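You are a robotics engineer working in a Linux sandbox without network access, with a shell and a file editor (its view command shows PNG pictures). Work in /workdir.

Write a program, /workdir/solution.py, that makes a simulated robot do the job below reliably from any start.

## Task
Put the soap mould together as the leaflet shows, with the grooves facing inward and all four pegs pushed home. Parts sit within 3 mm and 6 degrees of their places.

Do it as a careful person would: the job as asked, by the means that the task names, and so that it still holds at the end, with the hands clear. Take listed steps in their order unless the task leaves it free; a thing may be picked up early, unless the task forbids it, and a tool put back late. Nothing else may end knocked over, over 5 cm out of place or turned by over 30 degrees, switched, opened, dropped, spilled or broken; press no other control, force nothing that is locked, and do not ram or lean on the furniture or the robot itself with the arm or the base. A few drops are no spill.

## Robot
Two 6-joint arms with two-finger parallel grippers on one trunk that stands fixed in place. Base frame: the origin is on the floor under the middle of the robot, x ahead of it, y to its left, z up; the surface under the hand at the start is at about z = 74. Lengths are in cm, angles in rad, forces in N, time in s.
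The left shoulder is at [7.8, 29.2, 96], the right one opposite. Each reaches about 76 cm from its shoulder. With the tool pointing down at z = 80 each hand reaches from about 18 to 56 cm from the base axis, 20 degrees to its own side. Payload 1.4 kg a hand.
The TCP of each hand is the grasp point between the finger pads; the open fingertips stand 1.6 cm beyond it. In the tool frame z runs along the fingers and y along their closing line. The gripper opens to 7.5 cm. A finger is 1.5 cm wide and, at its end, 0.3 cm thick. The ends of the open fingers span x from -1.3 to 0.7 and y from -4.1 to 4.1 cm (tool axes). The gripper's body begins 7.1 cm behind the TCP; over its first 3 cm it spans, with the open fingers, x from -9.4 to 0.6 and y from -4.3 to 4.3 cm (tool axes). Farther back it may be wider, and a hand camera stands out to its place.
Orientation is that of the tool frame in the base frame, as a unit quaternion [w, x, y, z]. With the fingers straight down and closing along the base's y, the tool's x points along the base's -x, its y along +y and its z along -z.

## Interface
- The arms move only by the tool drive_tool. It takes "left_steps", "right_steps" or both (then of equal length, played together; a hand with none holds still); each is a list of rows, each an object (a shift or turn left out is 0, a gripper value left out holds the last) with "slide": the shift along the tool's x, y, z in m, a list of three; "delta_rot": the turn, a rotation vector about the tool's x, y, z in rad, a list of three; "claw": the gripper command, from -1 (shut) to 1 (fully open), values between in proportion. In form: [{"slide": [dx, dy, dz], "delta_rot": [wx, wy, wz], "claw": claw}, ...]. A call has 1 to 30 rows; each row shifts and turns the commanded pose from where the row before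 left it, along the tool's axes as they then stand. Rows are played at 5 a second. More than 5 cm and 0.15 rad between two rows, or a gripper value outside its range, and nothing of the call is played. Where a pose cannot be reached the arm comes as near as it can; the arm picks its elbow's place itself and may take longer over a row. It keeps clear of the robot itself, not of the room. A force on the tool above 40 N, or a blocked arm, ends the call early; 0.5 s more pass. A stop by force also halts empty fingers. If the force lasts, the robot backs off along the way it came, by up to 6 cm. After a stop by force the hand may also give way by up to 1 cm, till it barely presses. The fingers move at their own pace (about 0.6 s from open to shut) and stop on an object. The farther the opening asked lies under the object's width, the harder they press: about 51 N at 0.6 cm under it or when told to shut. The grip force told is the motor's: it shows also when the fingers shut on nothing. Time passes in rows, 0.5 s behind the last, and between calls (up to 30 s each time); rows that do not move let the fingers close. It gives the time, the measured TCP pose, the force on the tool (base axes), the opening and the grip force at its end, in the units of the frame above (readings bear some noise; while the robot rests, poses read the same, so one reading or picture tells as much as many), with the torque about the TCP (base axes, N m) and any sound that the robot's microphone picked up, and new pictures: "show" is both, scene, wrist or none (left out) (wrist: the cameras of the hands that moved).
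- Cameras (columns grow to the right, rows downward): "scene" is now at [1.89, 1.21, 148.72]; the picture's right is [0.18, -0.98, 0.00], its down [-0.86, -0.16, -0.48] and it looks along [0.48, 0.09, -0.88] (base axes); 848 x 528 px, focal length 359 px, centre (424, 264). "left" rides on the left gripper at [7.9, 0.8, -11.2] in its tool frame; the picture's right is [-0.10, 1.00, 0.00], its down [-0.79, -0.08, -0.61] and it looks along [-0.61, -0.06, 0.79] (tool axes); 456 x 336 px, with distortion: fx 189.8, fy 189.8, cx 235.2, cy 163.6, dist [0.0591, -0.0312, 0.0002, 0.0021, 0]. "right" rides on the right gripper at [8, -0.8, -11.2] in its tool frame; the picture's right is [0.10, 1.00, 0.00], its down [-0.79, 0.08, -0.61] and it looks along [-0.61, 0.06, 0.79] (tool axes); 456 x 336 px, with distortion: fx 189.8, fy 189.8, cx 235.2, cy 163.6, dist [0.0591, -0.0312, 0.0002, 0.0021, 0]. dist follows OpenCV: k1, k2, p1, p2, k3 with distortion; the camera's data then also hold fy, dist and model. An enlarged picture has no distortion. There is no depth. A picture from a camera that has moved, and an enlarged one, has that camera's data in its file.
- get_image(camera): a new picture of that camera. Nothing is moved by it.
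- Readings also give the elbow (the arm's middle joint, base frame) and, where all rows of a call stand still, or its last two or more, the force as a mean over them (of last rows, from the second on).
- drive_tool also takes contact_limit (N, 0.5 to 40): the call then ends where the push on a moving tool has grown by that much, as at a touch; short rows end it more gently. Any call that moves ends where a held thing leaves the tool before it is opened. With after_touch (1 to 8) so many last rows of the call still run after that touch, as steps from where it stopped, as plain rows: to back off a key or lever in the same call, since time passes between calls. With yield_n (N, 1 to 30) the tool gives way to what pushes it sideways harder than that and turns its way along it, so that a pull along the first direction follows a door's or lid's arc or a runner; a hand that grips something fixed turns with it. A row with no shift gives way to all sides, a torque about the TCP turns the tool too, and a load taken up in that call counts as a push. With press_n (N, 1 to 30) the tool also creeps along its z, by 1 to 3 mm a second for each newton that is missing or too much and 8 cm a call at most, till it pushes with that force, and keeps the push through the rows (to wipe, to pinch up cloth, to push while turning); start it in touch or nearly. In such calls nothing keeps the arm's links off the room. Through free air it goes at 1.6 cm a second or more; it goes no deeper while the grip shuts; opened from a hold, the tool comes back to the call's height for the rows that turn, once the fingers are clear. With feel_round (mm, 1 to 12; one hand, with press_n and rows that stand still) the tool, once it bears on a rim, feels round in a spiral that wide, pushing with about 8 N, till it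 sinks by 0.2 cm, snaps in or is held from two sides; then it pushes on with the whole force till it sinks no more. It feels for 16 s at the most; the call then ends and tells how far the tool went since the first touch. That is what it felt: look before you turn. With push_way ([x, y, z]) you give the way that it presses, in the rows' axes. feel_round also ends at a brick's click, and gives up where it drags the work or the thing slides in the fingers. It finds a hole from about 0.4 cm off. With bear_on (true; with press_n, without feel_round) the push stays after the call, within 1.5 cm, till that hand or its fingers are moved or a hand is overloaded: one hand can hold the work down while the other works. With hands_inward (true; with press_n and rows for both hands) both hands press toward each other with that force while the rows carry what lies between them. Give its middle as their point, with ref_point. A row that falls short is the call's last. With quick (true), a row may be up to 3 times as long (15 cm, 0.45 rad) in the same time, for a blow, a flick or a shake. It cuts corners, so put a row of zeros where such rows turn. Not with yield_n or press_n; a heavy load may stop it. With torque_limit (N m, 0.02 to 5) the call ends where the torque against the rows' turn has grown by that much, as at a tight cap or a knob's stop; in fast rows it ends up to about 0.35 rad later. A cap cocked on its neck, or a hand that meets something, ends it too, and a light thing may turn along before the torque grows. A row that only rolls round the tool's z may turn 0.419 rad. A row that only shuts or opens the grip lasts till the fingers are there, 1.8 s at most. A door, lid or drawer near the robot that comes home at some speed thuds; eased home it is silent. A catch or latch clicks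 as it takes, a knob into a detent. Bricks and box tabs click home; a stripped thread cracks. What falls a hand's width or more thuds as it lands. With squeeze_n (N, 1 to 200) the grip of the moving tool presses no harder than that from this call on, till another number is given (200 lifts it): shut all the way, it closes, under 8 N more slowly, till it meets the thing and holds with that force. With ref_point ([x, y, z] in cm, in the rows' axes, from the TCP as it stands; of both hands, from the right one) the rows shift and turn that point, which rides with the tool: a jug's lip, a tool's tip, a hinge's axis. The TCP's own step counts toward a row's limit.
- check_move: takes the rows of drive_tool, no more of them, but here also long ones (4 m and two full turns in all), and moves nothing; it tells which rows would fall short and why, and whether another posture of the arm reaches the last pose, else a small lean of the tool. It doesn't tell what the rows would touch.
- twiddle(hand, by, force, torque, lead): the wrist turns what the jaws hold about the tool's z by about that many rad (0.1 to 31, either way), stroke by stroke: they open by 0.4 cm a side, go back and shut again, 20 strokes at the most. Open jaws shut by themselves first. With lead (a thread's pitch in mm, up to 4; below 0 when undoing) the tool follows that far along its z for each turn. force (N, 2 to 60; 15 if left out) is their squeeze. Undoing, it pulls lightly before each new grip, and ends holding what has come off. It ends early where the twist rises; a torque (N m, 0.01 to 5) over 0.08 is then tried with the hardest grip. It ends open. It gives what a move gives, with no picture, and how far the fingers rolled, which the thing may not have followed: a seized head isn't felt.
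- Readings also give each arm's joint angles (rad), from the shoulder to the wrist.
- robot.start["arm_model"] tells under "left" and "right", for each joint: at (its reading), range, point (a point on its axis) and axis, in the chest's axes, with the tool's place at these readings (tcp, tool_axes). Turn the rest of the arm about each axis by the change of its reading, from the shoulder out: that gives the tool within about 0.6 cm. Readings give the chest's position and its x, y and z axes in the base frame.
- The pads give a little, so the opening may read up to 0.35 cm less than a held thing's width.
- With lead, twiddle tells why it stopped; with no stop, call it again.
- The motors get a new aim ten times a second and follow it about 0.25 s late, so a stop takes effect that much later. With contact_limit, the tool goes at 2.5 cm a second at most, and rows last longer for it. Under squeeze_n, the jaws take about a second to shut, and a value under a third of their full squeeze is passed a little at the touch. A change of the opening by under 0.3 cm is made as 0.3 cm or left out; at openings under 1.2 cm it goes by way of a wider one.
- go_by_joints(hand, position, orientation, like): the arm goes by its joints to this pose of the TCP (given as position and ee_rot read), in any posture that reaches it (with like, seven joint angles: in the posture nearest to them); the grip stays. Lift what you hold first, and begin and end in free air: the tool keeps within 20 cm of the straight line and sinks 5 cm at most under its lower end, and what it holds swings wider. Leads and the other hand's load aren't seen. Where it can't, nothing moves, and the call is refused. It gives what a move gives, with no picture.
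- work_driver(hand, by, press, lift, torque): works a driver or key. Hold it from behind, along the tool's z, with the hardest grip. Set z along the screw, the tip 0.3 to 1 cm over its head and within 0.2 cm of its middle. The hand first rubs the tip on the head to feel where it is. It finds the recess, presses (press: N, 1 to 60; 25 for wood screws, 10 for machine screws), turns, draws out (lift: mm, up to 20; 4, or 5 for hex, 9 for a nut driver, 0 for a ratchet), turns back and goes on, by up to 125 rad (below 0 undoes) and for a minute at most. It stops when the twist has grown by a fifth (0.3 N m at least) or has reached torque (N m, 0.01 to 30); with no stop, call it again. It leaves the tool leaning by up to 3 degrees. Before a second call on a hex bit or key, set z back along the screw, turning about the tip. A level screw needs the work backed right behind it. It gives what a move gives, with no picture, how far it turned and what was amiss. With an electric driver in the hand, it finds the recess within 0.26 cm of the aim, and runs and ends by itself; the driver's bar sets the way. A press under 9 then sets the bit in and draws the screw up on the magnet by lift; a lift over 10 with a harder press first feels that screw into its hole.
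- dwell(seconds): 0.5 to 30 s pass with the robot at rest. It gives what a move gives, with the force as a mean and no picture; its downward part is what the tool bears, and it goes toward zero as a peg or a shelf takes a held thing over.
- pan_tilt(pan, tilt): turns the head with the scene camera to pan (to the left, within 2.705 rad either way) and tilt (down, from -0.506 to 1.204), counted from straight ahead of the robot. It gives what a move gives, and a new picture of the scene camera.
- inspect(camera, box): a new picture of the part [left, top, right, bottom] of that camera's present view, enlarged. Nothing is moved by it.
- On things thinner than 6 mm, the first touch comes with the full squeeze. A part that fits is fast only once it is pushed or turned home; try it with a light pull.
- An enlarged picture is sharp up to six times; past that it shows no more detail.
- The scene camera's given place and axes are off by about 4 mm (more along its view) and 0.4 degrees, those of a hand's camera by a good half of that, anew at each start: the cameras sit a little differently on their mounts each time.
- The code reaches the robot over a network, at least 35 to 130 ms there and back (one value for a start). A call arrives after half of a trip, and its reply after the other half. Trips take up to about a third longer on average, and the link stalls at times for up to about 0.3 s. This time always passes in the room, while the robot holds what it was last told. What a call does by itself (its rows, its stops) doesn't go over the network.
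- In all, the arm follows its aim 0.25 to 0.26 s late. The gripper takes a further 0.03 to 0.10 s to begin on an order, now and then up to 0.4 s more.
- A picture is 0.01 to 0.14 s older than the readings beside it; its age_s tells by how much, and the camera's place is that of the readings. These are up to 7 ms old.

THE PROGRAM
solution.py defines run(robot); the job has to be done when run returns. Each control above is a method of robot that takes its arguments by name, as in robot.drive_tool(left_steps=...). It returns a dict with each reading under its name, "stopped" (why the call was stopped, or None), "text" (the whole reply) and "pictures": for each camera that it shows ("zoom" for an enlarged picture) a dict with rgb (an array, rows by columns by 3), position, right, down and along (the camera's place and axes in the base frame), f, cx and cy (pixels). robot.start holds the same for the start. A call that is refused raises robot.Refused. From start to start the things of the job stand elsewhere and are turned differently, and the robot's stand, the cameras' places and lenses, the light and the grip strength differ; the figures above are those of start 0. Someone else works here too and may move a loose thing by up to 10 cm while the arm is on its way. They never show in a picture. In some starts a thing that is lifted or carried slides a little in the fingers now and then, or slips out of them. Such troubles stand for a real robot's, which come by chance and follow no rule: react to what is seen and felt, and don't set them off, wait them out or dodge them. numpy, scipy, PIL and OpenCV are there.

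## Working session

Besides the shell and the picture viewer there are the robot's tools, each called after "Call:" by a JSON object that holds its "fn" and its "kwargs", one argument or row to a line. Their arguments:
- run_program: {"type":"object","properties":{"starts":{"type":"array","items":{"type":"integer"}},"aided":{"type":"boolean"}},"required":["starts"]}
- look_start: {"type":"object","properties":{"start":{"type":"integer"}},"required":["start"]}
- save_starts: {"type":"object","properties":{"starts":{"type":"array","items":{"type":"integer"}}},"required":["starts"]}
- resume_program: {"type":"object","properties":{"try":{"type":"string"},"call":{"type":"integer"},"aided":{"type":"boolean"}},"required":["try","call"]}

Start 0 reads:
t: 0.0
left_position: [27.73, 18.66, 101.21]
left_ee_rot: [0.0, 0.001, 1.0, 0.002]
left_ft_force: [-0.3, 0.9, 0.0]
left_moment: [0.02, -0.03, -0.02]
left_finger_gap: 7.5
left_grasp_force: 0.0
left_joint angles: [0.412, 0.056, 0.0, 1.641, 1.447, 1.574, 0.41]
left_elbow: [9.2, 28.6, 122.39]
right_position: [27.94, -43.35, 95.72]
right_ee_rot: [0.0, 0.002, 1.0, -0.004]
right_ft_force: [-0.2, -1.2, -0.1]
right_moment: [0.02, -0.02, 0.02]
right_finger_gap: 7.5
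right_grasp_force: 0.1
right_joint angles: [-0.464, 0.089, 0.0, 1.824, 1.225, 1.58, -0.461]
right_elbow: [9.9, -31.91, 122.29]
chest position: [0.01, -0.02, 95.99]
chest axes: [[1.0, 0.0, 0.0], [0.0, 1.0, 0.0], [0.0, 0.0, 1.0]]
head pan, tilt: [0.185, 1.066]
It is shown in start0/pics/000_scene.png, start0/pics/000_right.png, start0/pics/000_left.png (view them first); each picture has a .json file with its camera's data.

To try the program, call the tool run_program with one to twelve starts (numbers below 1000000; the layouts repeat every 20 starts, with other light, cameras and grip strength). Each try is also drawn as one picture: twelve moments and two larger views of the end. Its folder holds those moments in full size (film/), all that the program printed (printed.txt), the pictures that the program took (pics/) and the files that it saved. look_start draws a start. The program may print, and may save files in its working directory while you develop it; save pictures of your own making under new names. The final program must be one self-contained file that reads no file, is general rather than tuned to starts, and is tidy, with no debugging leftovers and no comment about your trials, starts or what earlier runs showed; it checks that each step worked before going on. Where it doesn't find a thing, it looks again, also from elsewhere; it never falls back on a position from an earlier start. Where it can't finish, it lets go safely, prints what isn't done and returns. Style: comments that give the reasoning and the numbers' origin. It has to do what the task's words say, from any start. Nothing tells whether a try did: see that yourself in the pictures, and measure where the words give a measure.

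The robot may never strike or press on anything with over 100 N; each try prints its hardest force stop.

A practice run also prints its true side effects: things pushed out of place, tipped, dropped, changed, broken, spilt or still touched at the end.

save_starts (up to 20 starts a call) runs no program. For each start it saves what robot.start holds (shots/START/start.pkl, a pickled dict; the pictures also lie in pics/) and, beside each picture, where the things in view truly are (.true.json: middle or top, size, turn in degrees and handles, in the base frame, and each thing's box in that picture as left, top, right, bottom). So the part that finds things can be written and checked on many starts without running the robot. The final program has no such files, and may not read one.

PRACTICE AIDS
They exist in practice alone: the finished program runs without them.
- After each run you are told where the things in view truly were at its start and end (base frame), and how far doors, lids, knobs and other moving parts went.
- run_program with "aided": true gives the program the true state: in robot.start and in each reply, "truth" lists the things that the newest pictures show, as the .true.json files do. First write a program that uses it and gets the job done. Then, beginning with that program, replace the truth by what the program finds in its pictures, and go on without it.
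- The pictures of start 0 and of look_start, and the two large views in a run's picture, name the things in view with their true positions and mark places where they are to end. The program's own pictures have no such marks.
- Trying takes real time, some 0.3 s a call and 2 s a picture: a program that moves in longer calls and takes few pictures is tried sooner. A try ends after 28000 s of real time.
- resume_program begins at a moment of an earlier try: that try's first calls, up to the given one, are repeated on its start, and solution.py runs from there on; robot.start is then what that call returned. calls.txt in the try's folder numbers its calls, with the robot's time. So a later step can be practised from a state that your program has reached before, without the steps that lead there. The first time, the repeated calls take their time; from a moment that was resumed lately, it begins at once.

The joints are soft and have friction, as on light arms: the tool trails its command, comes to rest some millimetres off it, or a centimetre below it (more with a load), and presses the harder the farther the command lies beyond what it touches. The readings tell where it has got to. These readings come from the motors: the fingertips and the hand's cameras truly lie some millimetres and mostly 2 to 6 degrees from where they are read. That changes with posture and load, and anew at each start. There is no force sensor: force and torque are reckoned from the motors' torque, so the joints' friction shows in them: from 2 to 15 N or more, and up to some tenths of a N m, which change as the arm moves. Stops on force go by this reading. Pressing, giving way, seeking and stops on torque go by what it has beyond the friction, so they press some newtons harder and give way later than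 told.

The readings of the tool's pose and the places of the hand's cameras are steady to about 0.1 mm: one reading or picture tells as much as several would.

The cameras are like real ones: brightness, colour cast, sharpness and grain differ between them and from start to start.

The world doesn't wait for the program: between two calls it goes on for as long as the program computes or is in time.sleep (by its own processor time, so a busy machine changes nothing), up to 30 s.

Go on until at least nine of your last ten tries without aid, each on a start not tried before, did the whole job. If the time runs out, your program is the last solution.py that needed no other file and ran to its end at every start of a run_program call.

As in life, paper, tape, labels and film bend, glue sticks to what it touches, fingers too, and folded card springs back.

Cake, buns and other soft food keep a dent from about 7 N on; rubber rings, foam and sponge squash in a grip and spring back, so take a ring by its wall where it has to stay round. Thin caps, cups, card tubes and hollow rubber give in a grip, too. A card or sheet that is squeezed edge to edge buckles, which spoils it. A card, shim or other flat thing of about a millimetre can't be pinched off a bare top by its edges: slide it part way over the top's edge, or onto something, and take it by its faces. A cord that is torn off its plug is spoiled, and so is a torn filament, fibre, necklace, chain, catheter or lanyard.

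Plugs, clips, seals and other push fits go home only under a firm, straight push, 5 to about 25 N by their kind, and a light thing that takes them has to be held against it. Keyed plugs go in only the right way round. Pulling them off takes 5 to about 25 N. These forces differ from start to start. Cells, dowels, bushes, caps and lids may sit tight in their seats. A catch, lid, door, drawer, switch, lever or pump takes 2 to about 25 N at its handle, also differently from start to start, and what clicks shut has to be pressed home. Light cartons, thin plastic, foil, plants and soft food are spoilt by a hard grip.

```bash
cd /workdir; ls -laR . | head -50; cat start0/pics/*.json; nproc; python3 -V
```

```text
.:
total 16
drwxr-xr-x  4 agent agent 4096 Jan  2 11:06 .
drwxr-xr-x 22 root  root  4096 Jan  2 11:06 ..
drwxr-xr-x  2 agent agent 4096 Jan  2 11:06 pics
drwxr-xr-x  3 agent agent 4096 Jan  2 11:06 start0

./pics:
total 8
drwxr-xr-x 2 agent agent 4096 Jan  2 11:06 .
drwxr-xr-x 4 agent agent 4096 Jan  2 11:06 ..

./start0:
total 12
drwxr-xr-x 3 agent agent 4096 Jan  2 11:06 .
drwxr-xr-x 4 agent agent 4096 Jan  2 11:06 ..
drwxr-xr-x 2 agent agent 4096 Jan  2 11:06 pics

./start0/pics:
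total 1184
drwxr-xr-x 2 agent agent   4096 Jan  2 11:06 .
drwxr-xr-x 3 agent agent   4096 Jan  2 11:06 ..
-rw-r--r-- 1 agent agent    274 Jan  1  1970 000_left.json
-rw-r--r-- 1 agent agent 233219 Jan  1  1970 000_left.png
-rw-r--r-- 1 agent agent    275 Jan  1  1970 000_right.json
-rw-r--r-- 1 agent agent 229066 Jan  1  1970 000_right.png
-rw-r--r-- 1 agent agent    193 Jan  1  1970 000_scene.json
-rw-r--r-- 1 agent agent 726340 Jan  1  1970 000_scene.png
{"position": [19.78, 19.39, 112.39], "right": [0.0989, 0.9951, 0.0038], "down": [0.7873, -0.0805, 0.6113], "along": [0.6086, -0.0575, -0.7914], "f": 189.8, "cx": 235.2, "cy": 163.6, "fy": 189.8, "dist": [0.0591, -0.0312, 0.0002, 0.0021, 0], "model": "radial", "age_s": 0.11}{"position": [19.93, -43.77, 106.93], "right": [-0.0943, 0.9955, -0.009], "down": [0.7869, 0.0801, 0.6119], "along": [0.6098, 0.0506, -0.7909], "f": 189.8, "cx": 235.2, "cy": 163.6, "fy": 189.8, "dist": [0.0591, -0.0312, 0.0002, 0.0021, 0], "model": "radial", "age_s": 0.105}{"position": [1.89, 1.21, 148.72], "right": [0.1831, -0.9831, 0.0], "down": [-0.8605, -0.1603, -0.4835], "along": [0.4753, 0.0885, -0.8753], "f": 358.7, "cx": 424.0, "cy": 264.0, "age_s": 0.12}2
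Python 3.13.15
```

View /workdir/start0/pics/000_scene.png

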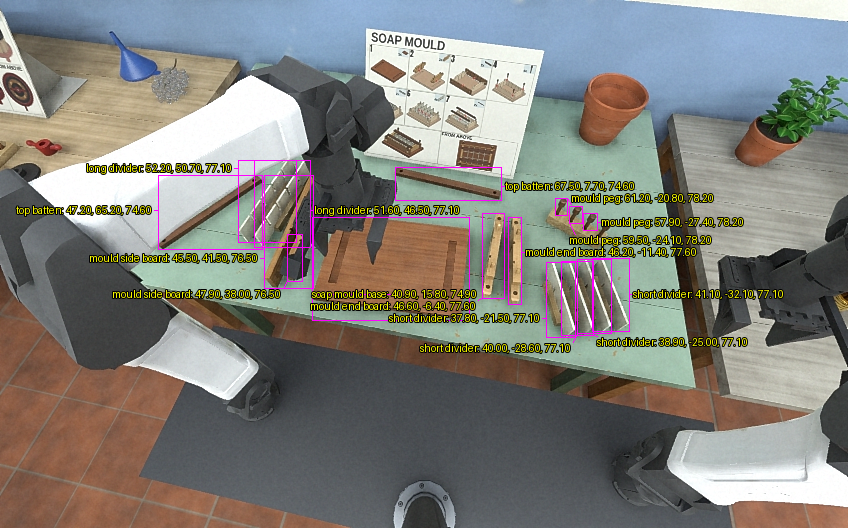

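View /workdir/start0/pics/000_right.png

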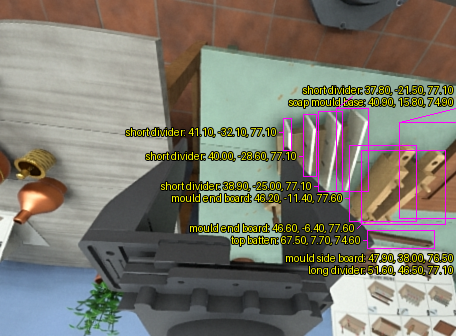

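View /workdir/start0/pics/000_left.png

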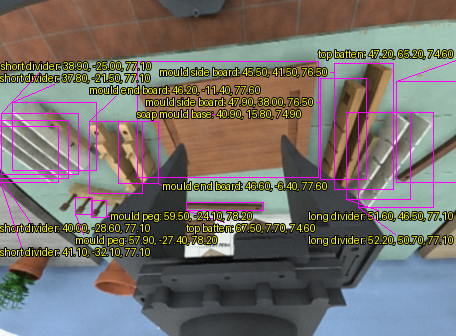

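Call:
{"fn": "save_starts", "kwargs": {
  "starts": [0,1,2,3,4,5,6,7,8,9,10,11,12,13,14,15,16,17,18,19]
}}

```text
shots/0: start.pkl, pics/000_scene.true.json, pics/000_right.true.json, pics/000_left.true.json
shots/1: start.pkl, pics/000_scene.true.json, pics/000_right.true.json, pics/000_left.true.json
shots/2: start.pkl, pics/000_scene.true.json, pics/000_right.true.json, pics/000_left.true.json
shots/3: start.pkl, pics/000_scene.true.json, pics/000_right.true.json, pics/000_left.true.json
shots/4: start.pkl, pics/000_scene.true.json, pics/000_right.true.json, pics/000_left.true.json
shots/5: start.pkl, pics/000_scene.true.json, pics/000_right.true.json, pics/000_left.true.json
shots/6: start.pkl, pics/000_scene.true.json, pics/000_right.true.json, pics/000_left.true.json
shots/7: start.pkl, pics/000_scene.true.json, pics/000_right.true.json, pics/000_left.true.json
shots/8: start.pkl, pics/000_scene.true.json, pics/000_right.true.json, pics/000_left.true.json
shots/9: start.pkl, pics/000_scene.true.json, pics/000_right.true.json, pics/000_left.true.json
shots/10: start.pkl, pics/000_scene.true.json, pics/000_right.true.json, pics/000_left.true.json
shots/11: start.pkl, pics/000_scene.true.json, pics/000_right.true.json, pics/000_left.true.json
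shots/12: start.pkl, pics/000_scene.true.json, pics/000_right.true.json, pics/000_left.true.json
shots/13: start.pkl, pics/000_scene.true.json, pics/000_right.true.json, pics/000_left.true.json
shots/14: start.pkl, pics/000_scene.true.json, pics/000_right.true.json, pics/000_left.true.json
shots/15: start.pkl, pics/000_scene.true.json, pics/000_right.true.json, pics/000_left.true.json
shots/16: start.pkl, pics/000_scene.true.json, pics/000_right.true.json, pics/000_left.true.json
shots/17: start.pkl, pics/000_scene.true.json, pics/000_right.true.json, pics/000_left.true.json
shots/18: start.pkl, pics/000_scene.true.json, pics/000_right.true.json, pics/000_left.true.json
shots/19: start.pkl, pics/000_scene.true.json, pics/000_right.true.json, pics/000_left.true.json
```

Call:
{"fn": "look_start", "kwargs": {
  "start": 1
}}

```text
t: 0.0
left_position: [31.78, 10.19, 95.89]
left_ee_rot: [0.0, 0.001, 1.0, -0.003]
left_ft_force: [0.0, 0.5, -0.4]
left_moment: [0.0, 0.0, -0.01]
left_finger_gap: 7.5
left_grasp_force: 0.1
left_joint angles: [0.579, 0.342, 0.0, 1.506, 1.292, 1.567, 0.576]
left_elbow: [15.1, 24.1, 120.9]
right_position: [30.71, -54.5, 95.8]
right_ee_rot: [0.0, 0.001, 1.0, -0.004]
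right_ft_force: [0.0, -0.7, -0.3]
right_moment: [0.01, -0.01, 0.0]
right_finger_gap: 7.5
right_grasp_force: 0.1
right_joint angles: [-0.696, 0.417, 0.0, 1.405, 1.312, 1.578, -0.695]
right_elbow: [15.7, -38.09, 120.12]
chest position: [0.0, -0.01, 96.01]
chest axes: [[1.0, 0.0, 0.0], [0.0, 1.0, 0.0], [0.0, 0.0, 1.0]]
head pan, tilt: [-0.161, 1.201]
pictures: runs/002_start1/pics/000_scene.png, runs/002_start1/pics/000_right.png, runs/002_start1/pics/000_left.png
```

```bash
cd /workdir; cat shots/0/pics/000_scene.true.json; echo; python3 -c "
import pickle
d=pickle.load(open('shots/0/start.pkl','rb'))
for k,v in d.items():
    if k=='pictures':
        for c,p in v.items(): print(c,{a:(b if a!='rgb' else b.shape) for a,b in p.items()})
    else: print(k,repr(v))
"; ls -R runs shots/0; pip list 2>/dev/null; free -g
```

```text
{"time_s": 0.0, "things": [{"name": "soap mould base", "centre": [40.9, 15.8, 74.9], "size": [33.0, 23.0, 1.8], "yaw": -87.0, "tilt": 0, "foot_top_z": [74.0, 75.8], "box": [312, 217, 469, 320]}, {"name": "mould end board", "centre": [46.6, -6.4, 77.6], "size": [1.8, 22.0, 7.2], "yaw": -92.0, "tilt": 0, "foot_top_z": [74.0, 81.2], "box": [482, 213, 504, 298]}, {"name": "mould side board", "centre": [47.9, 38.0, 76.5], "size": [31.0, 1.4, 5.0], "yaw": -1.0, "tilt": 0, "foot_top_z": [74.0, 79.0], "box": [287, 234, 302, 281]}, {"name": "long divider", "centre": [51.6, 46.5, 77.1], "size": [24.6, 0.5, 5.0], "yaw": -7.0, "tilt": 0, "foot_top_z": [74.6, 79.6], "box": [254, 160, 310, 247]}, {"name": "top batten", "centre": [67.5, 7.7, 74.6], "size": [29.0, 2.0, 1.3], "yaw": -96.0, "tilt": 0, "foot_top_z": [74.0, 75.3], "box": [395, 167, 501, 200]}, {"name": "mould end board", "centre": [46.2, -11.4, 77.6], "size": [1.8, 22.0, 7.2], "yaw": -87.0, "tilt": 0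, "foot_top_z": [74.0, 81.2], "box": [508, 217, 521, 304]}, {"name": "mould side board", "centre": [45.5, 41.5, 76.5], "size": [31.0, 1.4, 5.0], "yaw": 0.0, "tilt": 0, "foot_top_z": [74.0, 79.0], "box": [264, 175, 313, 288]}, {"name": "long divider", "centre": [52.2, 50.7, 77.1], "size": [24.6, 0.5, 5.0], "yaw": -7.0, "tilt": 0, "foot_top_z": [74.6, 79.6], "box": [238, 160, 296, 242]}, {"name": "top batten", "centre": [47.2, 65.2, 74.6], "size": [29.0, 2.0, 1.3], "yaw": -32.0, "tilt": 0, "foot_top_z": [74.0, 75.3], "box": [158, 175, 262, 249]}, {"name": "short divider", "centre": [37.8, -21.5, 77.1], "size": [0.5, 15.4, 5.0], "yaw": -73.0, "tilt": 0, "foot_top_z": [74.6, 79.6], "box": [546, 262, 575, 337]}, {"name": "mould peg", "centre": [61.2, -20.8, 78.2], "size": [1.6, 1.6, 7.4], "yaw": -116.0, "tilt": 0, "foot_top_z": [74.5, 81.9], "box": [555, 198, 567, 215]}, {"name": "short divider", "centre": [38.9, -25.0, 77.1], "size": [0.5, 15.4, 5.0], "yaw": -73.0, "tilt": 0, "foot_top_z": [74.6, 79.6], "box": [561, 261, 593, 335]}, {"name": "mould peg", "centre": [59.5, -24.1, 78.2], "size": [1.6, 1.6, 7.4], "yaw": -116.0, "tilt": 0, "foot_top_z": [74.5, 81.9], "box": [569, 206, 582, 223]}, {"name": "short divider", "centre": [40.0, -28.6, 77.1], "size": [0.5, 15.4, 5.0], "yaw": -73.0, "tilt": 0, "foot_top_z": [74.6, 79.6], "box": [577, 259, 611, 333]}, {"name": "mould peg", "centre": [57.9, -27.4, 78.2], "size": [1.6, 1.6, 7.4], "yaw": -116.0, "tilt": 0, "foot_top_z": [74.5, 81.9], "box": [583, 213, 597, 230]}, {"name": "short divider", "centre": [41.1, -32.1, 77.1], "size": [0.5, 15.4, 5.0], "yaw": -73.0, "tilt": 0, "foot_top_z": [74.6, 79.6], "box": [592, 258, 629, 331]}]}
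stopped None
text 't: 0.0\nleft_position: [27.73, 18.66, 101.21]\nleft_ee_rot: [0.0, 0.001, 1.0, 0.002]\nleft_ft_force: [-0.3, 0.9, 0.0]\nleft_moment: [0.02, -0.03, -0.02]\nleft_finger_gap: 7.5\nleft_grasp_force: 0.0\nleft_joint angles: [0.412, 0.056, 0.0, 1.641, 1.447, 1.574, 0.41]\nleft_elbow: [9.2, 28.6, 122.39]\nright_position: [27.94, -43.35, 95.72]\nright_ee_rot: [0.0, 0.002, 1.0, -0.004]\nright_ft_force: [-0.2, -1.2, -0.1]\nright_moment: [0.02, -0.02, 0.02]\nright_finger_gap: 7.5\nright_grasp_force: 0.1\nright_joint angles: [-0.464, 0.089, 0.0, 1.824, 1.225, 1.58, -0.461]\nright_elbow: [9.9, -31.91, 122.29]\nchest position: [0.01, -0.02, 95.99]\nchest axes: [[1.0, 0.0, 0.0], [0.0, 1.0, 0.0], [0.0, 0.0, 1.0]]\nhead pan, tilt: [0.185, 1.066]'
t 0.0
left_position [27.73, 18.66, 101.21]
left_ee_rot [0.0, 0.001, 1.0, 0.002]
left_ft_force [-0.3, 0.9, 0.0]
left_moment [0.02, -0.03, -0.02]
left_finger_gap 7.5
left_grasp_force 0.0
left_joint angles [0.412, 0.056, 0.0, 1.641, 1.447, 1.574, 0.41]
left_elbow [9.2, 28.6, 122.39]
right_position [27.94, -43.35, 95.72]
right_ee_rot [0.0, 0.002, 1.0, -0.004]
right_ft_force [-0.2, -1.2, -0.1]
right_moment [0.02, -0.02, 0.02]
right_finger_gap 7.5
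right_grasp_force 0.1
right_joint angles [-0.464, 0.089, 0.0, 1.824, 1.225, 1.58, -0.461]
right_elbow [9.9, -31.91, 122.29]
chest position [0.01, -0.02, 95.99]
chest axes [[1.0, 0.0, 0.0], [0.0, 1.0, 0.0], [0.0, 0.0, 1.0]]
head pan, tilt [0.185, 1.066]
scene {'position': array([  1.89,   1.21, 148.72]), 'right': array([ 0.1831, -0.9831,  0.    ]), 'down': array([-0.8605, -0.1603, -0.4835]), 'along': array([ 0.4753,  0.0885, -0.8753]), 'f': 358.7, 'cx': 424.0, 'cy': 264.0, 'age_s': 0.12, 'rgb': (528, 848, 3)}
right {'position': array([ 19.93, -43.77, 106.93]), 'right': array([-0.0943,  0.9955, -0.009 ]), 'down': array([0.7869, 0.0801, 0.6119]), 'along': array([ 0.6098,  0.0506, -0.7909]), 'f': 189.8, 'cx': 235.2, 'cy': 163.6, 'fy': 189.8, 'dist': array([ 0.0591, -0.0312,  0.0002,  0.0021,  0.    ]), 'model': 'radial', 'age_s': 0.105, 'rgb': (336, 456, 3)}
left {'position': array([ 19.78,  19.39, 112.39]), 'right': array([0.0989, 0.9951, 0.0038]), 'down': array([ 0.7873, -0.0805,  0.6113]), 'along': array([ 0.6086, -0.0575, -0.7914]), 'f': 189.8, 'cx': 235.2, 'cy': 163.6, 'fy': 189.8, 'dist': array([ 0.0591, -0.0312,  0.0002,  0.0021,  0.    ]), 'model': 'radial', 'age_s': 0.11, 'rgb': (336, 456, 3)}
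arm_model {'left': {'at': [0.41137, 0.05637, 0.0, 1.64009, 1.44705, 1.57359, 0.40945], 'range': [[-2.58309, 3.01942], [-1.53589, 2.05949], [0.0, 0.0], [0.03491, 3.05433], [-1.53589, 1.53589], [0.03491, 3.10669], [-2.05949, 2.05949]], 'point': [[6.0, 30.0, -4.09], [7.83, 29.2, 0.0], [7.83, 29.2, 0.0], [9.2, 28.6, 26.36], [32.17, 18.58, 29.24], [35.77, 17.01, 21.83], [32.15, 18.6, 18.31]], 'axis': [[0.0, 0.0, -1.0], [0.3998, 0.9166, 0.0], [0.0, 0.0, 0.0], [0.3998, 0.9166, 0.0], [0.3998, 0.9166, 0.0], [0.9166, -0.3998, -0.002], [0.0007, -0.0034, 1.0]], 'slides': [False, False, False, False, False, False, False], 'tcp': [27.74, 18.66, 5.21], 'tool_axes': [[-1.0, 0.0018, 0.0007], [0.0018, 1.0, 0.0034], [-0.0007, 0.0034, -1.0]]}, 'right': {'at': [-0.46496, 0.08831, 0.0, 1.82352, 1.22505, 1.57882, -0.46147], 'range': [[-2.58309, 3.01942], [-1.53589, 2.05949], [0.0, 0.0], [0.03491, 3.05433], [-1.53589, 1.53589], [0.03491, 3.10669], [-2.05949, 2.05949]], 'point': [[6.0, -30.0, -4.09], [7.79, -30.89, 0.0], [7.79, -30.89, 0.0], [9.87, -31.94, 26.3], [32.3, -43.19, 23.76], [35.86, -44.98, 16.38], [32.33, -43.24, 12.83]], 'axis': [[0.0, 0.0, 1.0], [0.4484, 0.8938, 0.0], [0.0, 0.0, 0.0], [0.4484, 0.8938, 0.0], [0.4484, 0.8938, 0.0], [-0.8938, 0.4484, -0.0048], [0.0007, -0.0093, -1.0]], 'slides': [False, False, False, False, False, False, False], 'tcp': [27.94, -43.35, -0.27], 'tool_axes': [[-1.0, 0.0036, -0.0008], [0.0036, 1.0, -0.0093], [0.0007, -0.0093, -1.0]]}}
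runs:
002_start1

runs/002_start1:
pics

runs/002_start1/pics:
000_left.json
000_left.png
000_right.json
000_right.png
000_scene.json
000_scene.png

shots/0:
pics
start.pkl

shots/0/pics:
000_left.json
000_left.png
000_left.true.json
000_right.json
000_right.png
000_right.true.json
000_scene.json
000_scene.png
000_scene.true.json
               total        used        free      shared  buff/cache   available
Mem:               3           0           3           0           0           3
Swap:              0           0           0
```

View /workdir/runs/002_start1/pics/000_scene.png

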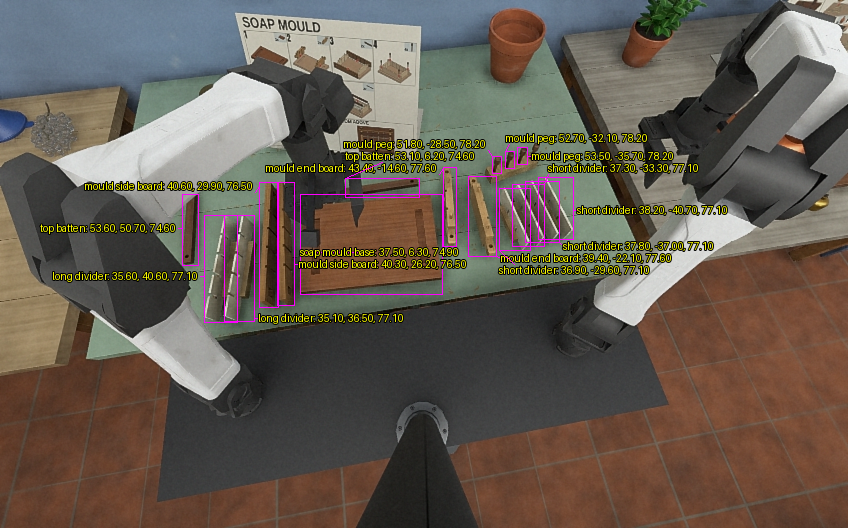

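```bash
cd /workdir; cat > solution.py <<'E'
import numpy as np
def run(robot):
    # move the left arm aside
    r=robot.drive_tool(left_steps=[{"slide":[0,0.03,-0.01]}]*14,show="scene")
    print(r['text'])
    r=robot.inspect(camera="scene",box=[350,20,560,185])
    print(r['text'], {k:v for k,v in r['pictures']['zoom'].items() if k!='rgb'}, r['pictures']['zoom']['rgb'].shape)
    for b in ([360,40,460,105],[450,45,550,115],[360,85,460,160],[430,95,530,180],[300,190,480,325],[460,190,620,320],[530,180,630,250],[530,245,650,345],[220,150,330,295],[385,150,515,215]):
        r=robot.inspect(camera="scene",box=b)
        print(r['pictures']['zoom']['rgb'].shape, r['pictures']['zoom']['f'])
E
```

```text
(no output)
```

Call:
{"fn": "run_program", "kwargs": {
  "starts": [0],
  "aided": true
}}

```text
start 0: the program ran to its end; ended at 2 s after 12 calls; force stops 0; side effects: none; picture: runs/003_start0/film.png
truly, at the start (base frame, cm): soap mould base middle [40.9, 15.8, 74.9], turned -87.0 degrees; mould end board middle [46.6, -6.4, 77.6], turned -92.0 degrees; mould side board middle [47.9, 38.0, 76.5], turned -1.0 degrees; long divider middle [51.6, 46.5, 77.1], turned -7.0 degrees; top batten middle [67.5, 7.7, 74.6], turned -96.0 degrees; mould end board middle [46.2, -11.4, 77.6], turned -87.0 degrees; mould side board middle [45.5, 41.5, 76.5], turned 0.0 degrees; long divider middle [52.2, 50.7, 77.1], turned -7.0 degrees; top batten middle [47.2, 65.2, 74.6], turned -32.0 degrees; short divider middle [37.8, -21.5, 77.1], turned -73.0 degrees; mould peg middle [61.2, -20.8, 78.2], turned -116.0 degrees; short divider middle [38.9, -25.0, 77.1], turned -73.0 degrees; mould peg middle [59.5, -24.1, 78.2], turned -116.0 degrees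; short divider middle [40.0, -28.6, 77.1], turned -73.0 degrees; mould peg middle [57.9, -27.4, 78.2], turned -116.0 degrees; short divider middle [41.1, -32.1, 77.1], turned -73.0 degrees
truly, at the end (base frame, cm): soap mould base middle [40.9, 15.8, 74.9], turned -87.0 degrees; mould end board middle [46.6, -6.4, 77.6], turned -92.0 degrees; mould side board middle [47.9, 38.0, 76.5], turned -1.0 degrees; long divider middle [51.6, 46.5, 77.1], turned -7.0 degrees; top batten middle [67.5, 7.7, 74.6], turned -96.0 degrees; mould end board middle [46.2, -11.4, 77.6], turned -87.0 degrees; mould side board middle [45.5, 41.5, 76.5], turned 0.0 degrees; long divider middle [52.2, 50.7, 77.1], turned -7.0 degrees; top batten middle [47.2, 65.2, 74.6], turned -32.0 degrees; short divider middle [37.8, -21.5, 77.1], turned -73.0 degrees; mould peg middle [61.2, -20.8, 78.2], turned -116.0 degrees; short divider middle [38.9, -25.0, 77.1], turned -73.0 degrees; mould peg middle [59.5, -24.1, 78.2], turned -116.0 degrees; short divider middle [40.0, -28.6, 77.1], turned -73.0 degrees; mould peg middle [57.9, -27.4, 78.2], turned -116.0 degrees; short divider middle [41.1, -32.1, 77.1], turned -73.0 degrees
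t: 1.2
left_position: [27.81, 25.64, 103.33]
left_ee_rot: [-0.001, -0.001, 1.0, 0.002]
left_ft_force: [-0.4, 0.7, -0.8]
left_moment: [0.02, -0.02, 0.0]
left_finger_gap: 7.5
left_grasp_force: 0.1
left_joint angles: [0.169, -0.005, 0.0, 1.618, 1.531, 1.576, 0.169]
left_elbow: [7.8, 29.71, 122.39]
left hand out of reach, approached as far as the arm can: row 3 (row 3: joint 4 at its end (1 is at the shoulder); short by 2.2 cm and 0.0 rad)
right_position: [27.94, -43.36, 95.72]
right_ee_rot: [0.0, 0.002, 1.0, -0.004]
right_ft_force: [-0.1, 0.2, -0.5]
right_moment: [0.01, -0.02, 0.0]
right_finger_gap: 7.5
right_grasp_force: 0.0
right_joint angles: [-0.466, 0.089, 0.0, 1.824, 1.225, 1.58, -0.461]
right_elbow: [9.9, -31.91, 122.29]
left joints allow a turn about the tool's z of: [1.571, -1.047]
chest position: [0.01, -0.02, 95.99]
chest axes: [[1.0, 0.0, 0.0], [0.0, 1.0, 0.0], [0.0, 0.0, 1.0]]
head pan, tilt: [0.185, 1.066]
3.20 times; it has an f, cx and cy of its own {'position': array([  1.89,   1.21, 148.72]), 'right': array([ 0.1831, -0.9831,  0.    ]), 'down': array([-0.8605, -0.1603, -0.4835]), 'along': array([ 0.4753,  0.0885, -0.8753]), 'f': 1147.9, 'cx': 324.8, 'cy': 780.8, 'age_s': 0.095} (528, 848, 3)
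(528, 848, 3) 2914.0
(528, 848, 3) 2705.8
(528, 848, 3) 2525.5
(528, 848, 3) 2228.3
(528, 848, 3) 1403.0
(528, 848, 3) 1457.0
(528, 848, 3) 2705.8
(528, 848, 3) 1894.1
(528, 848, 3) 1306.3
(528, 848, 3) 2340.0
```

```bash
cd /workdir; ls -R runs/003_start0; cat runs/003_start0/calls.txt
```

```text
runs/003_start0:
calls.txt
film
film.png
pics
printed.txt
solution.py

runs/003_start0/film:
00_0s.png
01_0s.png
02_0s.png
03_1s.png
04_1s.png
05_1s.png
06_1s.png
07_1s.png
08_1s.png
09_2s.png
10_2s.png
11_2s.png

runs/003_start0/pics:
000_left.json
000_left.png
000_right.json
000_right.png
000_scene.json
000_scene.png
001_scene.json
001_scene.png
002_zoom.json
002_zoom.png
003_zoom.json
003_zoom.png
004_zoom.json
004_zoom.png
005_zoom.json
005_zoom.png
006_zoom.json
006_zoom.png
007_zoom.json
007_zoom.png
008_zoom.json
008_zoom.png
009_zoom.json
009_zoom.png
010_zoom.json
010_zoom.png
011_zoom.json
011_zoom.png
012_zoom.json
012_zoom.png
1 1.2 s drive_tool
2 1.2 s inspect
3 1.3 s inspect
4 1.4 s inspect
5 1.4 s inspect
6 1.5 s inspect
7 1.6 s inspect
8 1.6 s inspect
9 1.7 s inspect
10 1.8 s inspect
11 1.8 s inspect
12 1.9 s inspect
```

View /workdir/runs/003_start0/film.png

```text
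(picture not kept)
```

View /workdir/runs/003_start0/pics/002_zoom.png

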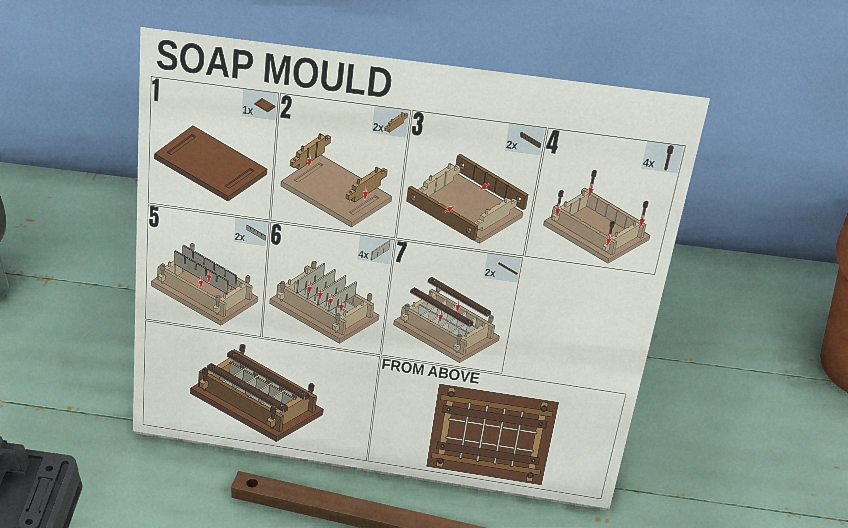

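View /workdir/runs/003_start0/pics/003_zoom.png

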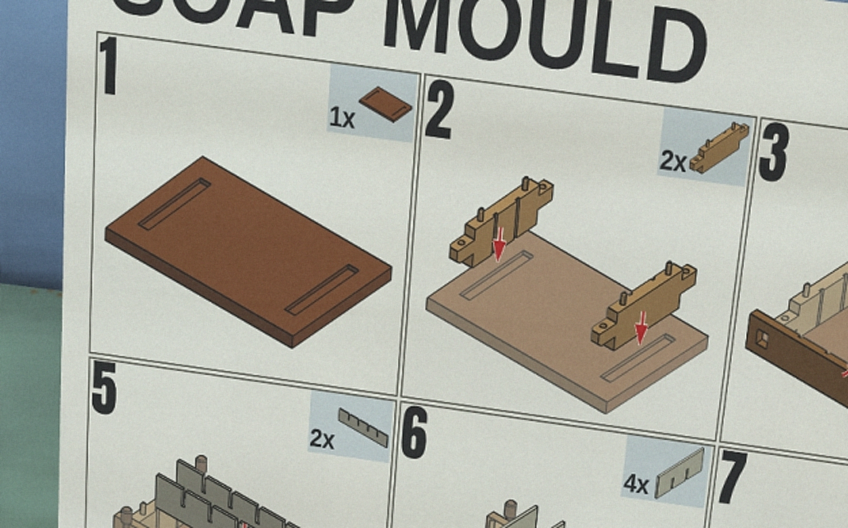

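View /workdir/runs/003_start0/pics/004_zoom.png

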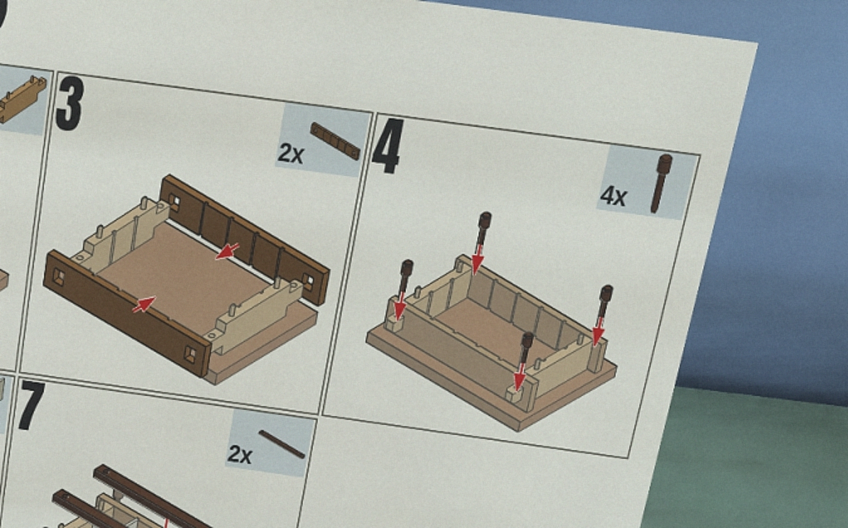

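View /workdir/runs/003_start0/pics/005_zoom.png

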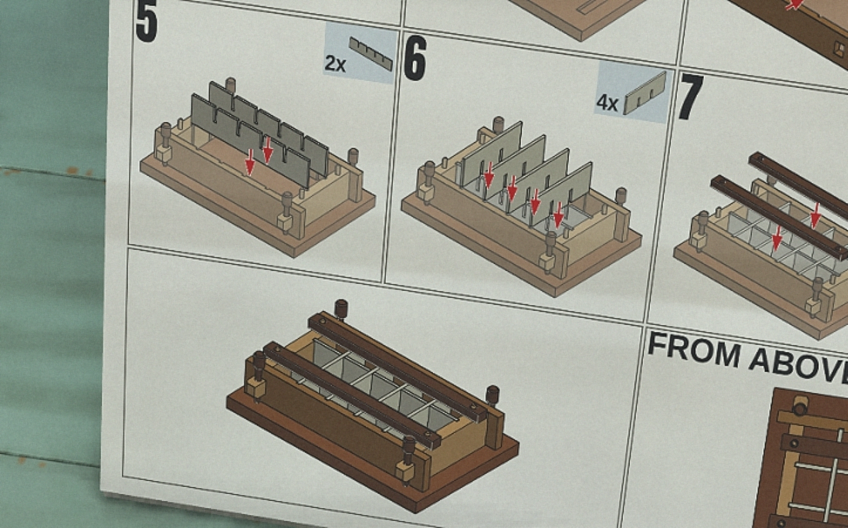

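View /workdir/runs/003_start0/pics/006_zoom.png

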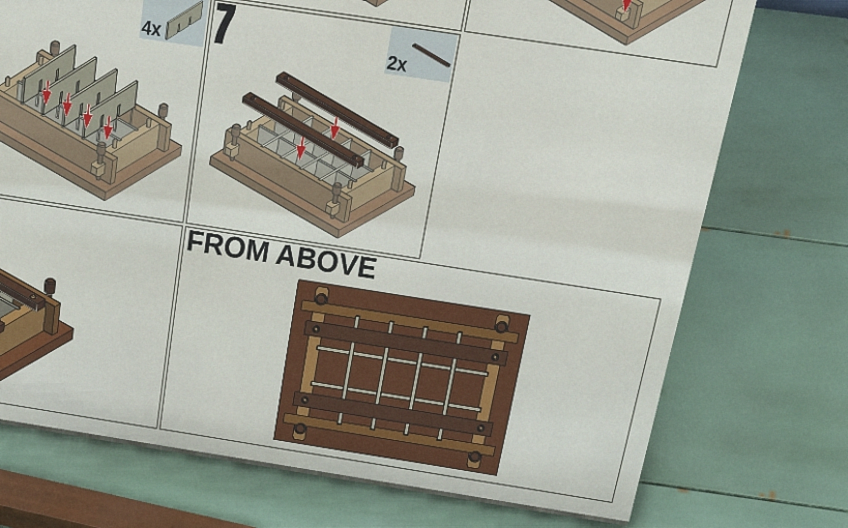

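View /workdir/runs/003_start0/pics/007_zoom.png

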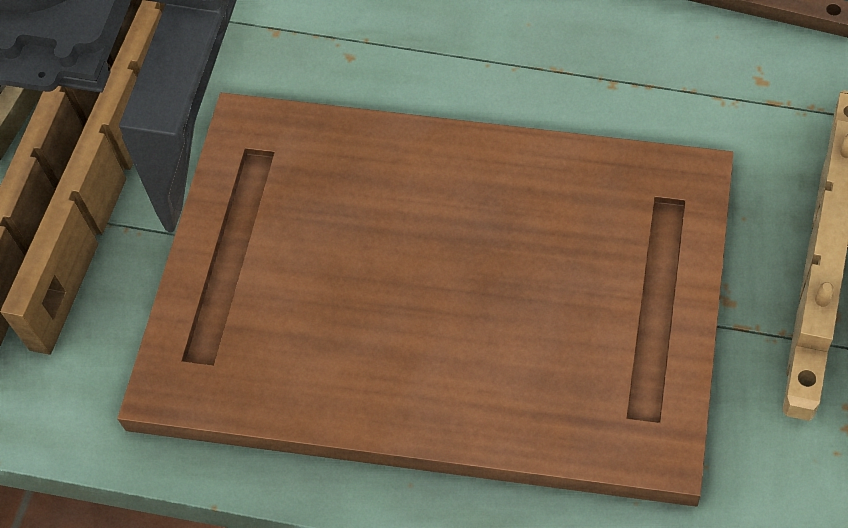

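View /workdir/runs/003_start0/pics/008_zoom.png

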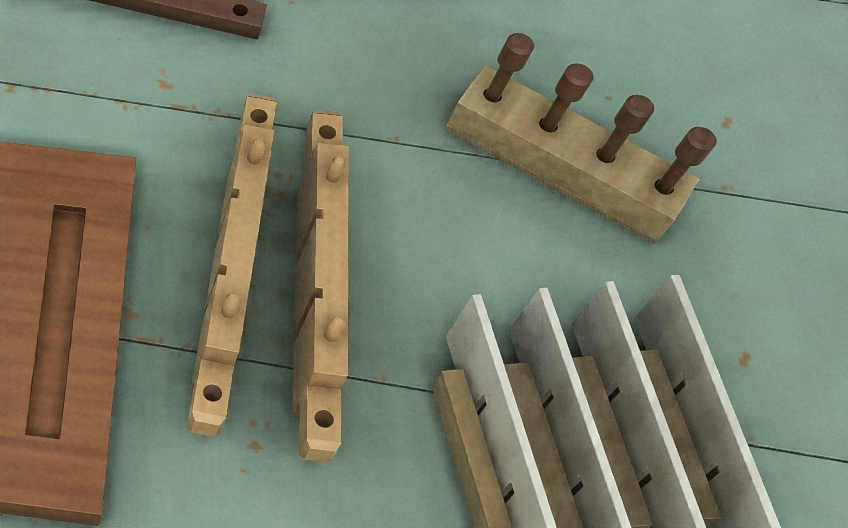

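View /workdir/runs/003_start0/pics/009_zoom.png

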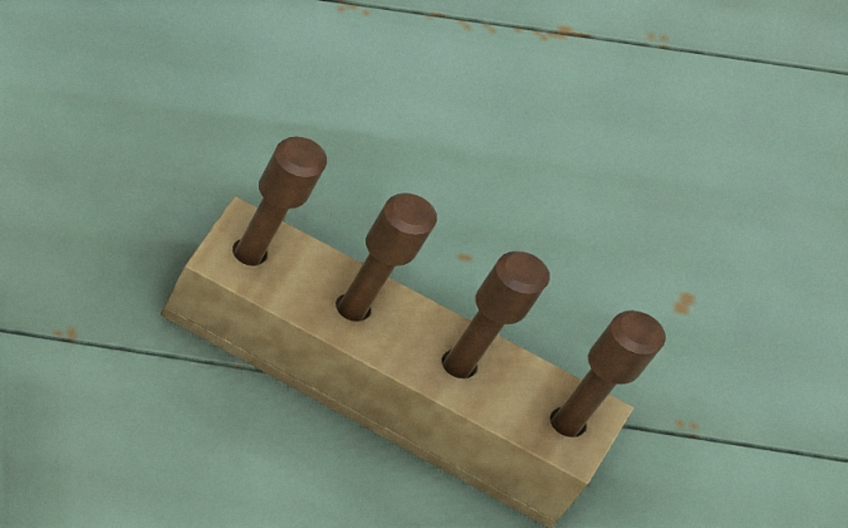

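View /workdir/runs/003_start0/pics/010_zoom.png

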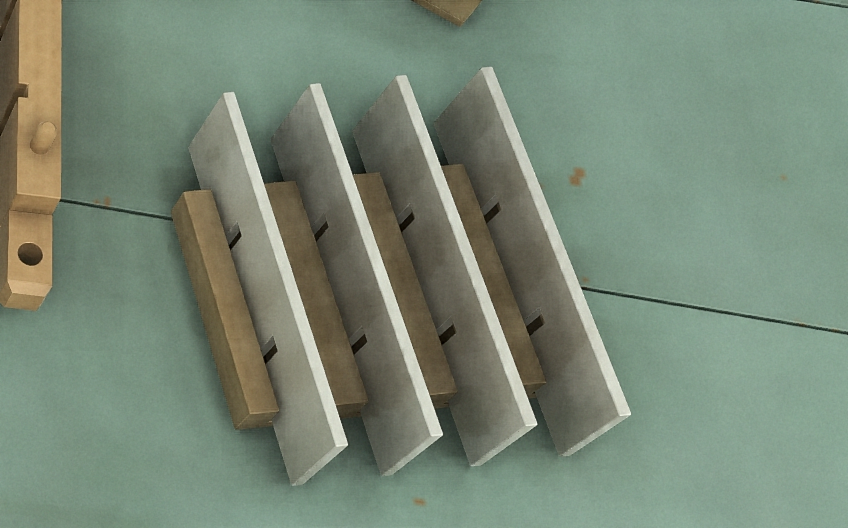

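```bash
cd /workdir; python3 - <<'E'
import json,pickle,numpy as np
for s in range(20):
    T={}
    for c in ('scene','left','right'):
        for t in json.load(open(f'shots/{s}/pics/000_{c}.true.json'))['things']:
            T[(t['name'],tuple(t['centre']))]=t
    d=pickle.load(open(f'shots/{s}/start.pkl','rb'))
    print('start',s,'L',d['left_position'],'R',d['right_position'],d['head pan, tilt'],'sizes',set((t['name'],tuple(t['size'])) for t in T.values())-({('soap mould base',(33,23,1.8)),('mould end board',(1.8,22,7.2)),('mould side board',(31,1.4,5)),('long divider',(24.6,.5,5)),('top batten',(29,2,1.3)),('short divider',(.5,15.4,5)),('mould peg',(1.6,1.6,7.4))}))
    by={}
    for k,t in sorted(T.items()): by.setdefault(t['name'].replace('mould ','').replace(' board','').replace(' divider',''),[]).append('(%.0f,%.0f,%d)'%(t['centre'][0],t['centre'][1],t['yaw']))
    print('   z',[t['foot_top_z'][0] for t in T.values() if 'base' in t['name']],' | '.join(k+' '+''.join(v) for k,v in by.items()))
E
```

```text
start 0 L [27.73, 18.66, 101.21] R [27.94, -43.35, 95.72] [0.185, 1.066] sizes set()
   z [74.0] long (52,46,-7)(52,51,-7) | end (46,-11,-87)(47,-6,-92) | peg (58,-27,-116)(60,-24,-116)(61,-21,-116) | side (46,42,0)(48,38,-1) | short (38,-22,-73)(39,-25,-73)(40,-29,-73)(41,-32,-73) | soap base (41,16,-87) | top batten (47,65,-32)(68,8,-96)
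start 1 L [31.78, 10.19, 95.89] R [30.71, -54.5, 95.8] [-0.161, 1.201] sizes set()
   z [74.0] long (35,36,-7)(36,41,-7) | end (39,-22,90)(43,-15,-97) | peg (52,-28,-77)(53,-32,-77)(54,-36,-77) | side (40,26,1)(41,30,-2) | short (37,-30,-83)(37,-33,-83)(38,-37,-83)(38,-41,-83) | soap base (38,6,-93) | top batten (53,6,-89)(54,51,-178)
start 2 L [30.79, 12.57, 100.14] R [26.88, -45.19, 95.87] [-0.103, 1.051] sizes set()
   z [74.0] long (51,45,-1)(51,49,-1) | end (45,-44,-59)(62,-29,173) | peg (54,-26,-102)(55,-22,-102)(56,-18,-102) | side (44,33,13)(46,26,0) | short (40,-18,-87)(40,-22,-87)(40,-26,-87)(40,-29,-87) | soap base (40,4,77) | top batten (52,64,156)(60,4,93)
start 3 L [36.31, 22.75, 95.88] R [31.96, -9.69, 95.92] [0.133, 1.065] sizes set()
   z [74.0] long (42,47,0)(42,51,0) | end (38,-4,90)(40,-13,96) | peg (58,-11,-88)(58,-15,-88)(58,-18,-88) | side (44,37,1)(47,42,2) | short (37,-21,-68)(38,-25,-68)(40,-28,-68)(41,-32,-68) | soap base (45,16,-95) | top batten (45,64,143)(62,19,88)
start 4 L [33.9, 20.26, 96.03] R [28.46, -42.28, 99.16] [0.031, 0.929] sizes set()
   z [74.0] long (36,46,0)(36,50,0) | end (37,-8,-102)(56,-23,10) | peg (50,-25,-95)(50,-22,-95)(50,-18,-95) | side (40,40,0)(40,36,0) | short (36,-18,-86)(36,-22,-86)(37,-26,-86)(37,-29,-86) | soap base (35,16,81) | top batten (45,63,-161)(58,14,74)
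start 5 L [32.52, 22.49, 95.88] R [28.51, -42.82, 95.75] [0.204, 1.051] sizes set()
   z [74.0] long (38,49,-10)(38,53,-10) | end (35,-11,-91)(38,-7,-89) | peg (59,-19,-116)(61,-16,-116)(63,-12,-116) | side (39,40,3)(44,35,-1) | short (34,-21,-69)(35,-25,-69)(36,-28,-69)(38,-32,-69) | soap base (40,14,-86) | top batten (46,64,-16)(59,11,-86)
start 6 L [27.19, 44.59, 100.39] R [24.86, -47.63, 101.02] [0.164, 1.121] sizes set()
   z [74.0] long (50,42,6)(51,38,6) | end (52,-20,-92)(57,-14,-95) | peg (58,-39,-96)(58,-35,-96)(58,-31,-96) | side (50,27,-3)(50,32,0) | short (40,-41,-110)(42,-37,-110)(43,-34,-110)(44,-30,-110) | soap base (48,6,-94) | top batten (52,54,29)(65,8,-85)
start 7 L [27.02, 44.88, 95.87] R [29.09, -16.4, 100.65] [0.18, 1.086] sizes set()
   z [74.0] long (40,43,1)(40,39,1) | end (31,-15,-102)(39,-22,-88) | peg (52,-31,-76)(54,-38,-76)(54,-42,-76) | side (39,57,-177)(65,28,-174) | short (35,-39,-100)(36,-36,-100)(36,-32,-100)(37,-28,-100) | soap base (38,7,-89) | top batten (40,50,4)(58,-2,98)
start 8 L [34.26, 19.56, 95.9] R [26.79, -45.6, 101.21] [0.29, 1.058] sizes set()
   z [74.0] long (53,43,-3)(53,47,-3) | end (43,-12,-90)(46,-16,-91) | peg (57,-32,-112)(58,-29,-112)(60,-25,-112) | side (45,38,-1)(46,32,4) | short (42,-24,-86)(42,-28,-86)(42,-32,-86)(43,-35,-86) | soap base (43,10,-92) | top batten (49,54,175)(63,9,-101)
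start 9 L [34.99, 26.92, 95.89] R [28.81, -41.78, 95.75] [0.215, 1.105] sizes set()
   z [74.0] long (48,49,-15)(49,53,-15) | end (45,-6,-90)(58,-10,-95) | peg (60,-24,-94)(61,-20,-94)(61,-17,-94) | side (43,36,5)(46,42,0) | short (35,-13,-87)(35,-17,-87)(35,-20,-87)(35,-24,-87) | soap base (43,15,-89) | top batten (50,67,0)(60,17,-97)
start 10 L [28.87, 16.64, 98.84] R [27.26, -44.24, 98.03] [0.115, 1.033] sizes set()
   z [74.0] long (49,50,3)(49,45,3) | end (41,-17,-90)(55,-11,-87) | peg (61,-17,-71)(62,-20,-71)(64,-24,-71) | side (42,33,1)(44,39,0) | short (42,-23,-88)(43,-27,-88)(43,-31,-88)(43,-34,-88) | soap base (40,11,-92) | top batten (55,62,-173)(59,12,-91)
start 11 L [27.83, 28.03, 98.7] R [30.43, -38.67, 95.73] [0.45, 1.011] sizes set()
   z [74.0] long (45,58,-1)(45,62,-1) | end (46,2,-98)(71,17,175) | peg (59,-12,-102)(60,-9,-102)(60,-5,-102) | side (50,52,1)(52,47,-175) | short (42,-21,-103)(43,-18,-103)(44,-14,-103)(45,-10,-103) | soap base (48,25,-92) | top batten (49,74,-23)(65,13,94)
start 12 L [31.06, 12.31, 95.9] R [25.25, -47.37, 99.12] [0.077, 0.878] sizes set()
   z [74.0] long (45,40,6)(45,36,6) | end (50,-21,-90)(57,-17,94) | peg (66,-31,-105)(67,-27,-105)(68,-24,-105) | side (48,27,179)(51,31,0) | short (39,-41,-123)(41,-38,-123)(43,-35,-123)(45,-32,-123) | soap base (46,7,-87) | top batten (49,58,-141)(64,8,-77)
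start 13 L [34.63, 25.73, 96.02] R [30.05, -39.69, 95.95] [0.168, 0.995] sizes set()
   z [74.0] long (43,54,-1)(43,58,-1) | end (38,-7,-97)(54,0,-81) | peg (55,-14,-121)(57,-10,-121)(59,-7,-121) | side (46,48,-5)(48,42,3) | short (38,-26,-93)(38,-23,-93)(38,-19,-93)(38,-15,-93) | soap base (40,22,87) | top batten (54,68,172)(62,20,-86)
start 14 L [28.79, 27.12, 95.89] R [29.55, -40.2, 95.58] [0.45, 1.196] sizes set()
   z [74.0] long (46,57,9)(47,53,9) | end (40,-4,-92)(62,-10,13) | peg (52,-16,-76)(53,-20,-76)(54,-24,-76) | side (46,42,0)(48,47,0) | short (35,-12,-77)(36,-16,-77)(37,-20,-77)(38,-23,-77) | soap base (44,21,-101) | top batten (50,69,-24)(64,24,-100)
start 15 L [28.84, 27.2, 98.46] R [30.21, -39.14, 95.83] [0.14, 1.054] sizes set()
   z [74.0] long (42,53,-7)(43,58,-7) | end (40,2,-106)(45,-6,98) | peg (50,-13,-60)(51,-16,-60)(53,-20,-60) | side (43,48,-3)(44,43,0) | short (30,-26,-109)(31,-23,-109)(32,-19,-109)(33,-16,-109) | soap base (38,24,-91) | top batten (48,70,178)(57,16,-83)
start 16 L [31.71, 31.52, 95.9] R [30.75, -37.26, 95.56] [0.443, 1.117] sizes set()
   z [74.0] long (48,57,-9)(48,61,-9) | end (39,-0,-95)(40,4,-92) | peg (50,-7,-79)(50,-11,-79)(51,-14,-79) | side (39,46,-1)(41,50,-4) | short (31,-6,-86)(31,-10,-86)(32,-14,-86)(32,-18,-86) | soap base (42,24,-90) | top batten (49,72,-170)(58,27,-94)
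start 17 L [35.89, 21.33, 95.92] R [27.34, -44.5, 101.56] [-0.058, 1.031] sizes set()
   z [74.0] long (50,47,18)(52,43,18) | end (40,-17,-90)(43,-43,-75) | peg (64,-19,-75)(65,-22,-75)(66,-26,-75) | side (46,36,0)(50,33,3) | short (40,-33,-90)(40,-29,-90)(40,-25,-90)(40,-22,-90) | soap base (46,12,-90) | top batten (46,63,142)(61,4,-94)
start 18 L [30.35, 14.07, 95.88] R [30.28, -14.07, 102.32] [0.237, 1.176] sizes set()
   z [74.0] long (41,38,9)(42,34,9) | end (40,-19,-82)(74,-33,-36) | peg (55,-29,-66)(57,-33,-66)(58,-36,-66) | side (43,29,0)(47,56,-173) | short (37,-40,-104)(38,-36,-104)(39,-33,-104)(40,-29,-104) | soap base (44,5,-110) | top batten (49,48,7)(64,0,94)
start 19 L [30.87, 24.6, 95.87] R [30.32, -38.47, 95.58] [0.211, 1.047] sizes set()
   z [74.0] long (46,57,-5)(46,62,-5) | end (41,4,-97)(44,-2,-90) | peg (55,-9,-87)(55,-12,-87)(55,-16,-87) | side (45,47,-3)(55,52,-1) | short (40,-21,-99)(40,-17,-99)(41,-13,-99)(42,-10,-99) | soap base (47,26,-89) | top batten (51,68,174)(63,18,-92)
```

```bash
cd /workdir; mkdir -p tmp; python3 - <<'E'
import pickle,numpy as np
from PIL import Image,ImageDraw
for g in range(2):
    M=Image.new('RGB',(1800,1400))
    for i in range(10):
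        s=g*10+i
        d=pickle.load(open(f'shots/{s}/start.pkl','rb'))
        im=Image.fromarray(d['pictures']['scene']['rgb']).crop((124,20,724,370))
        ImageDraw.Draw(im).text((5,5),str(s),fill='yellow')
        M.paste(im,((i%3)*600,(i//3)*350))
    M.save(f'tmp/m{g}.png')
E
```

```text
(no output)
```

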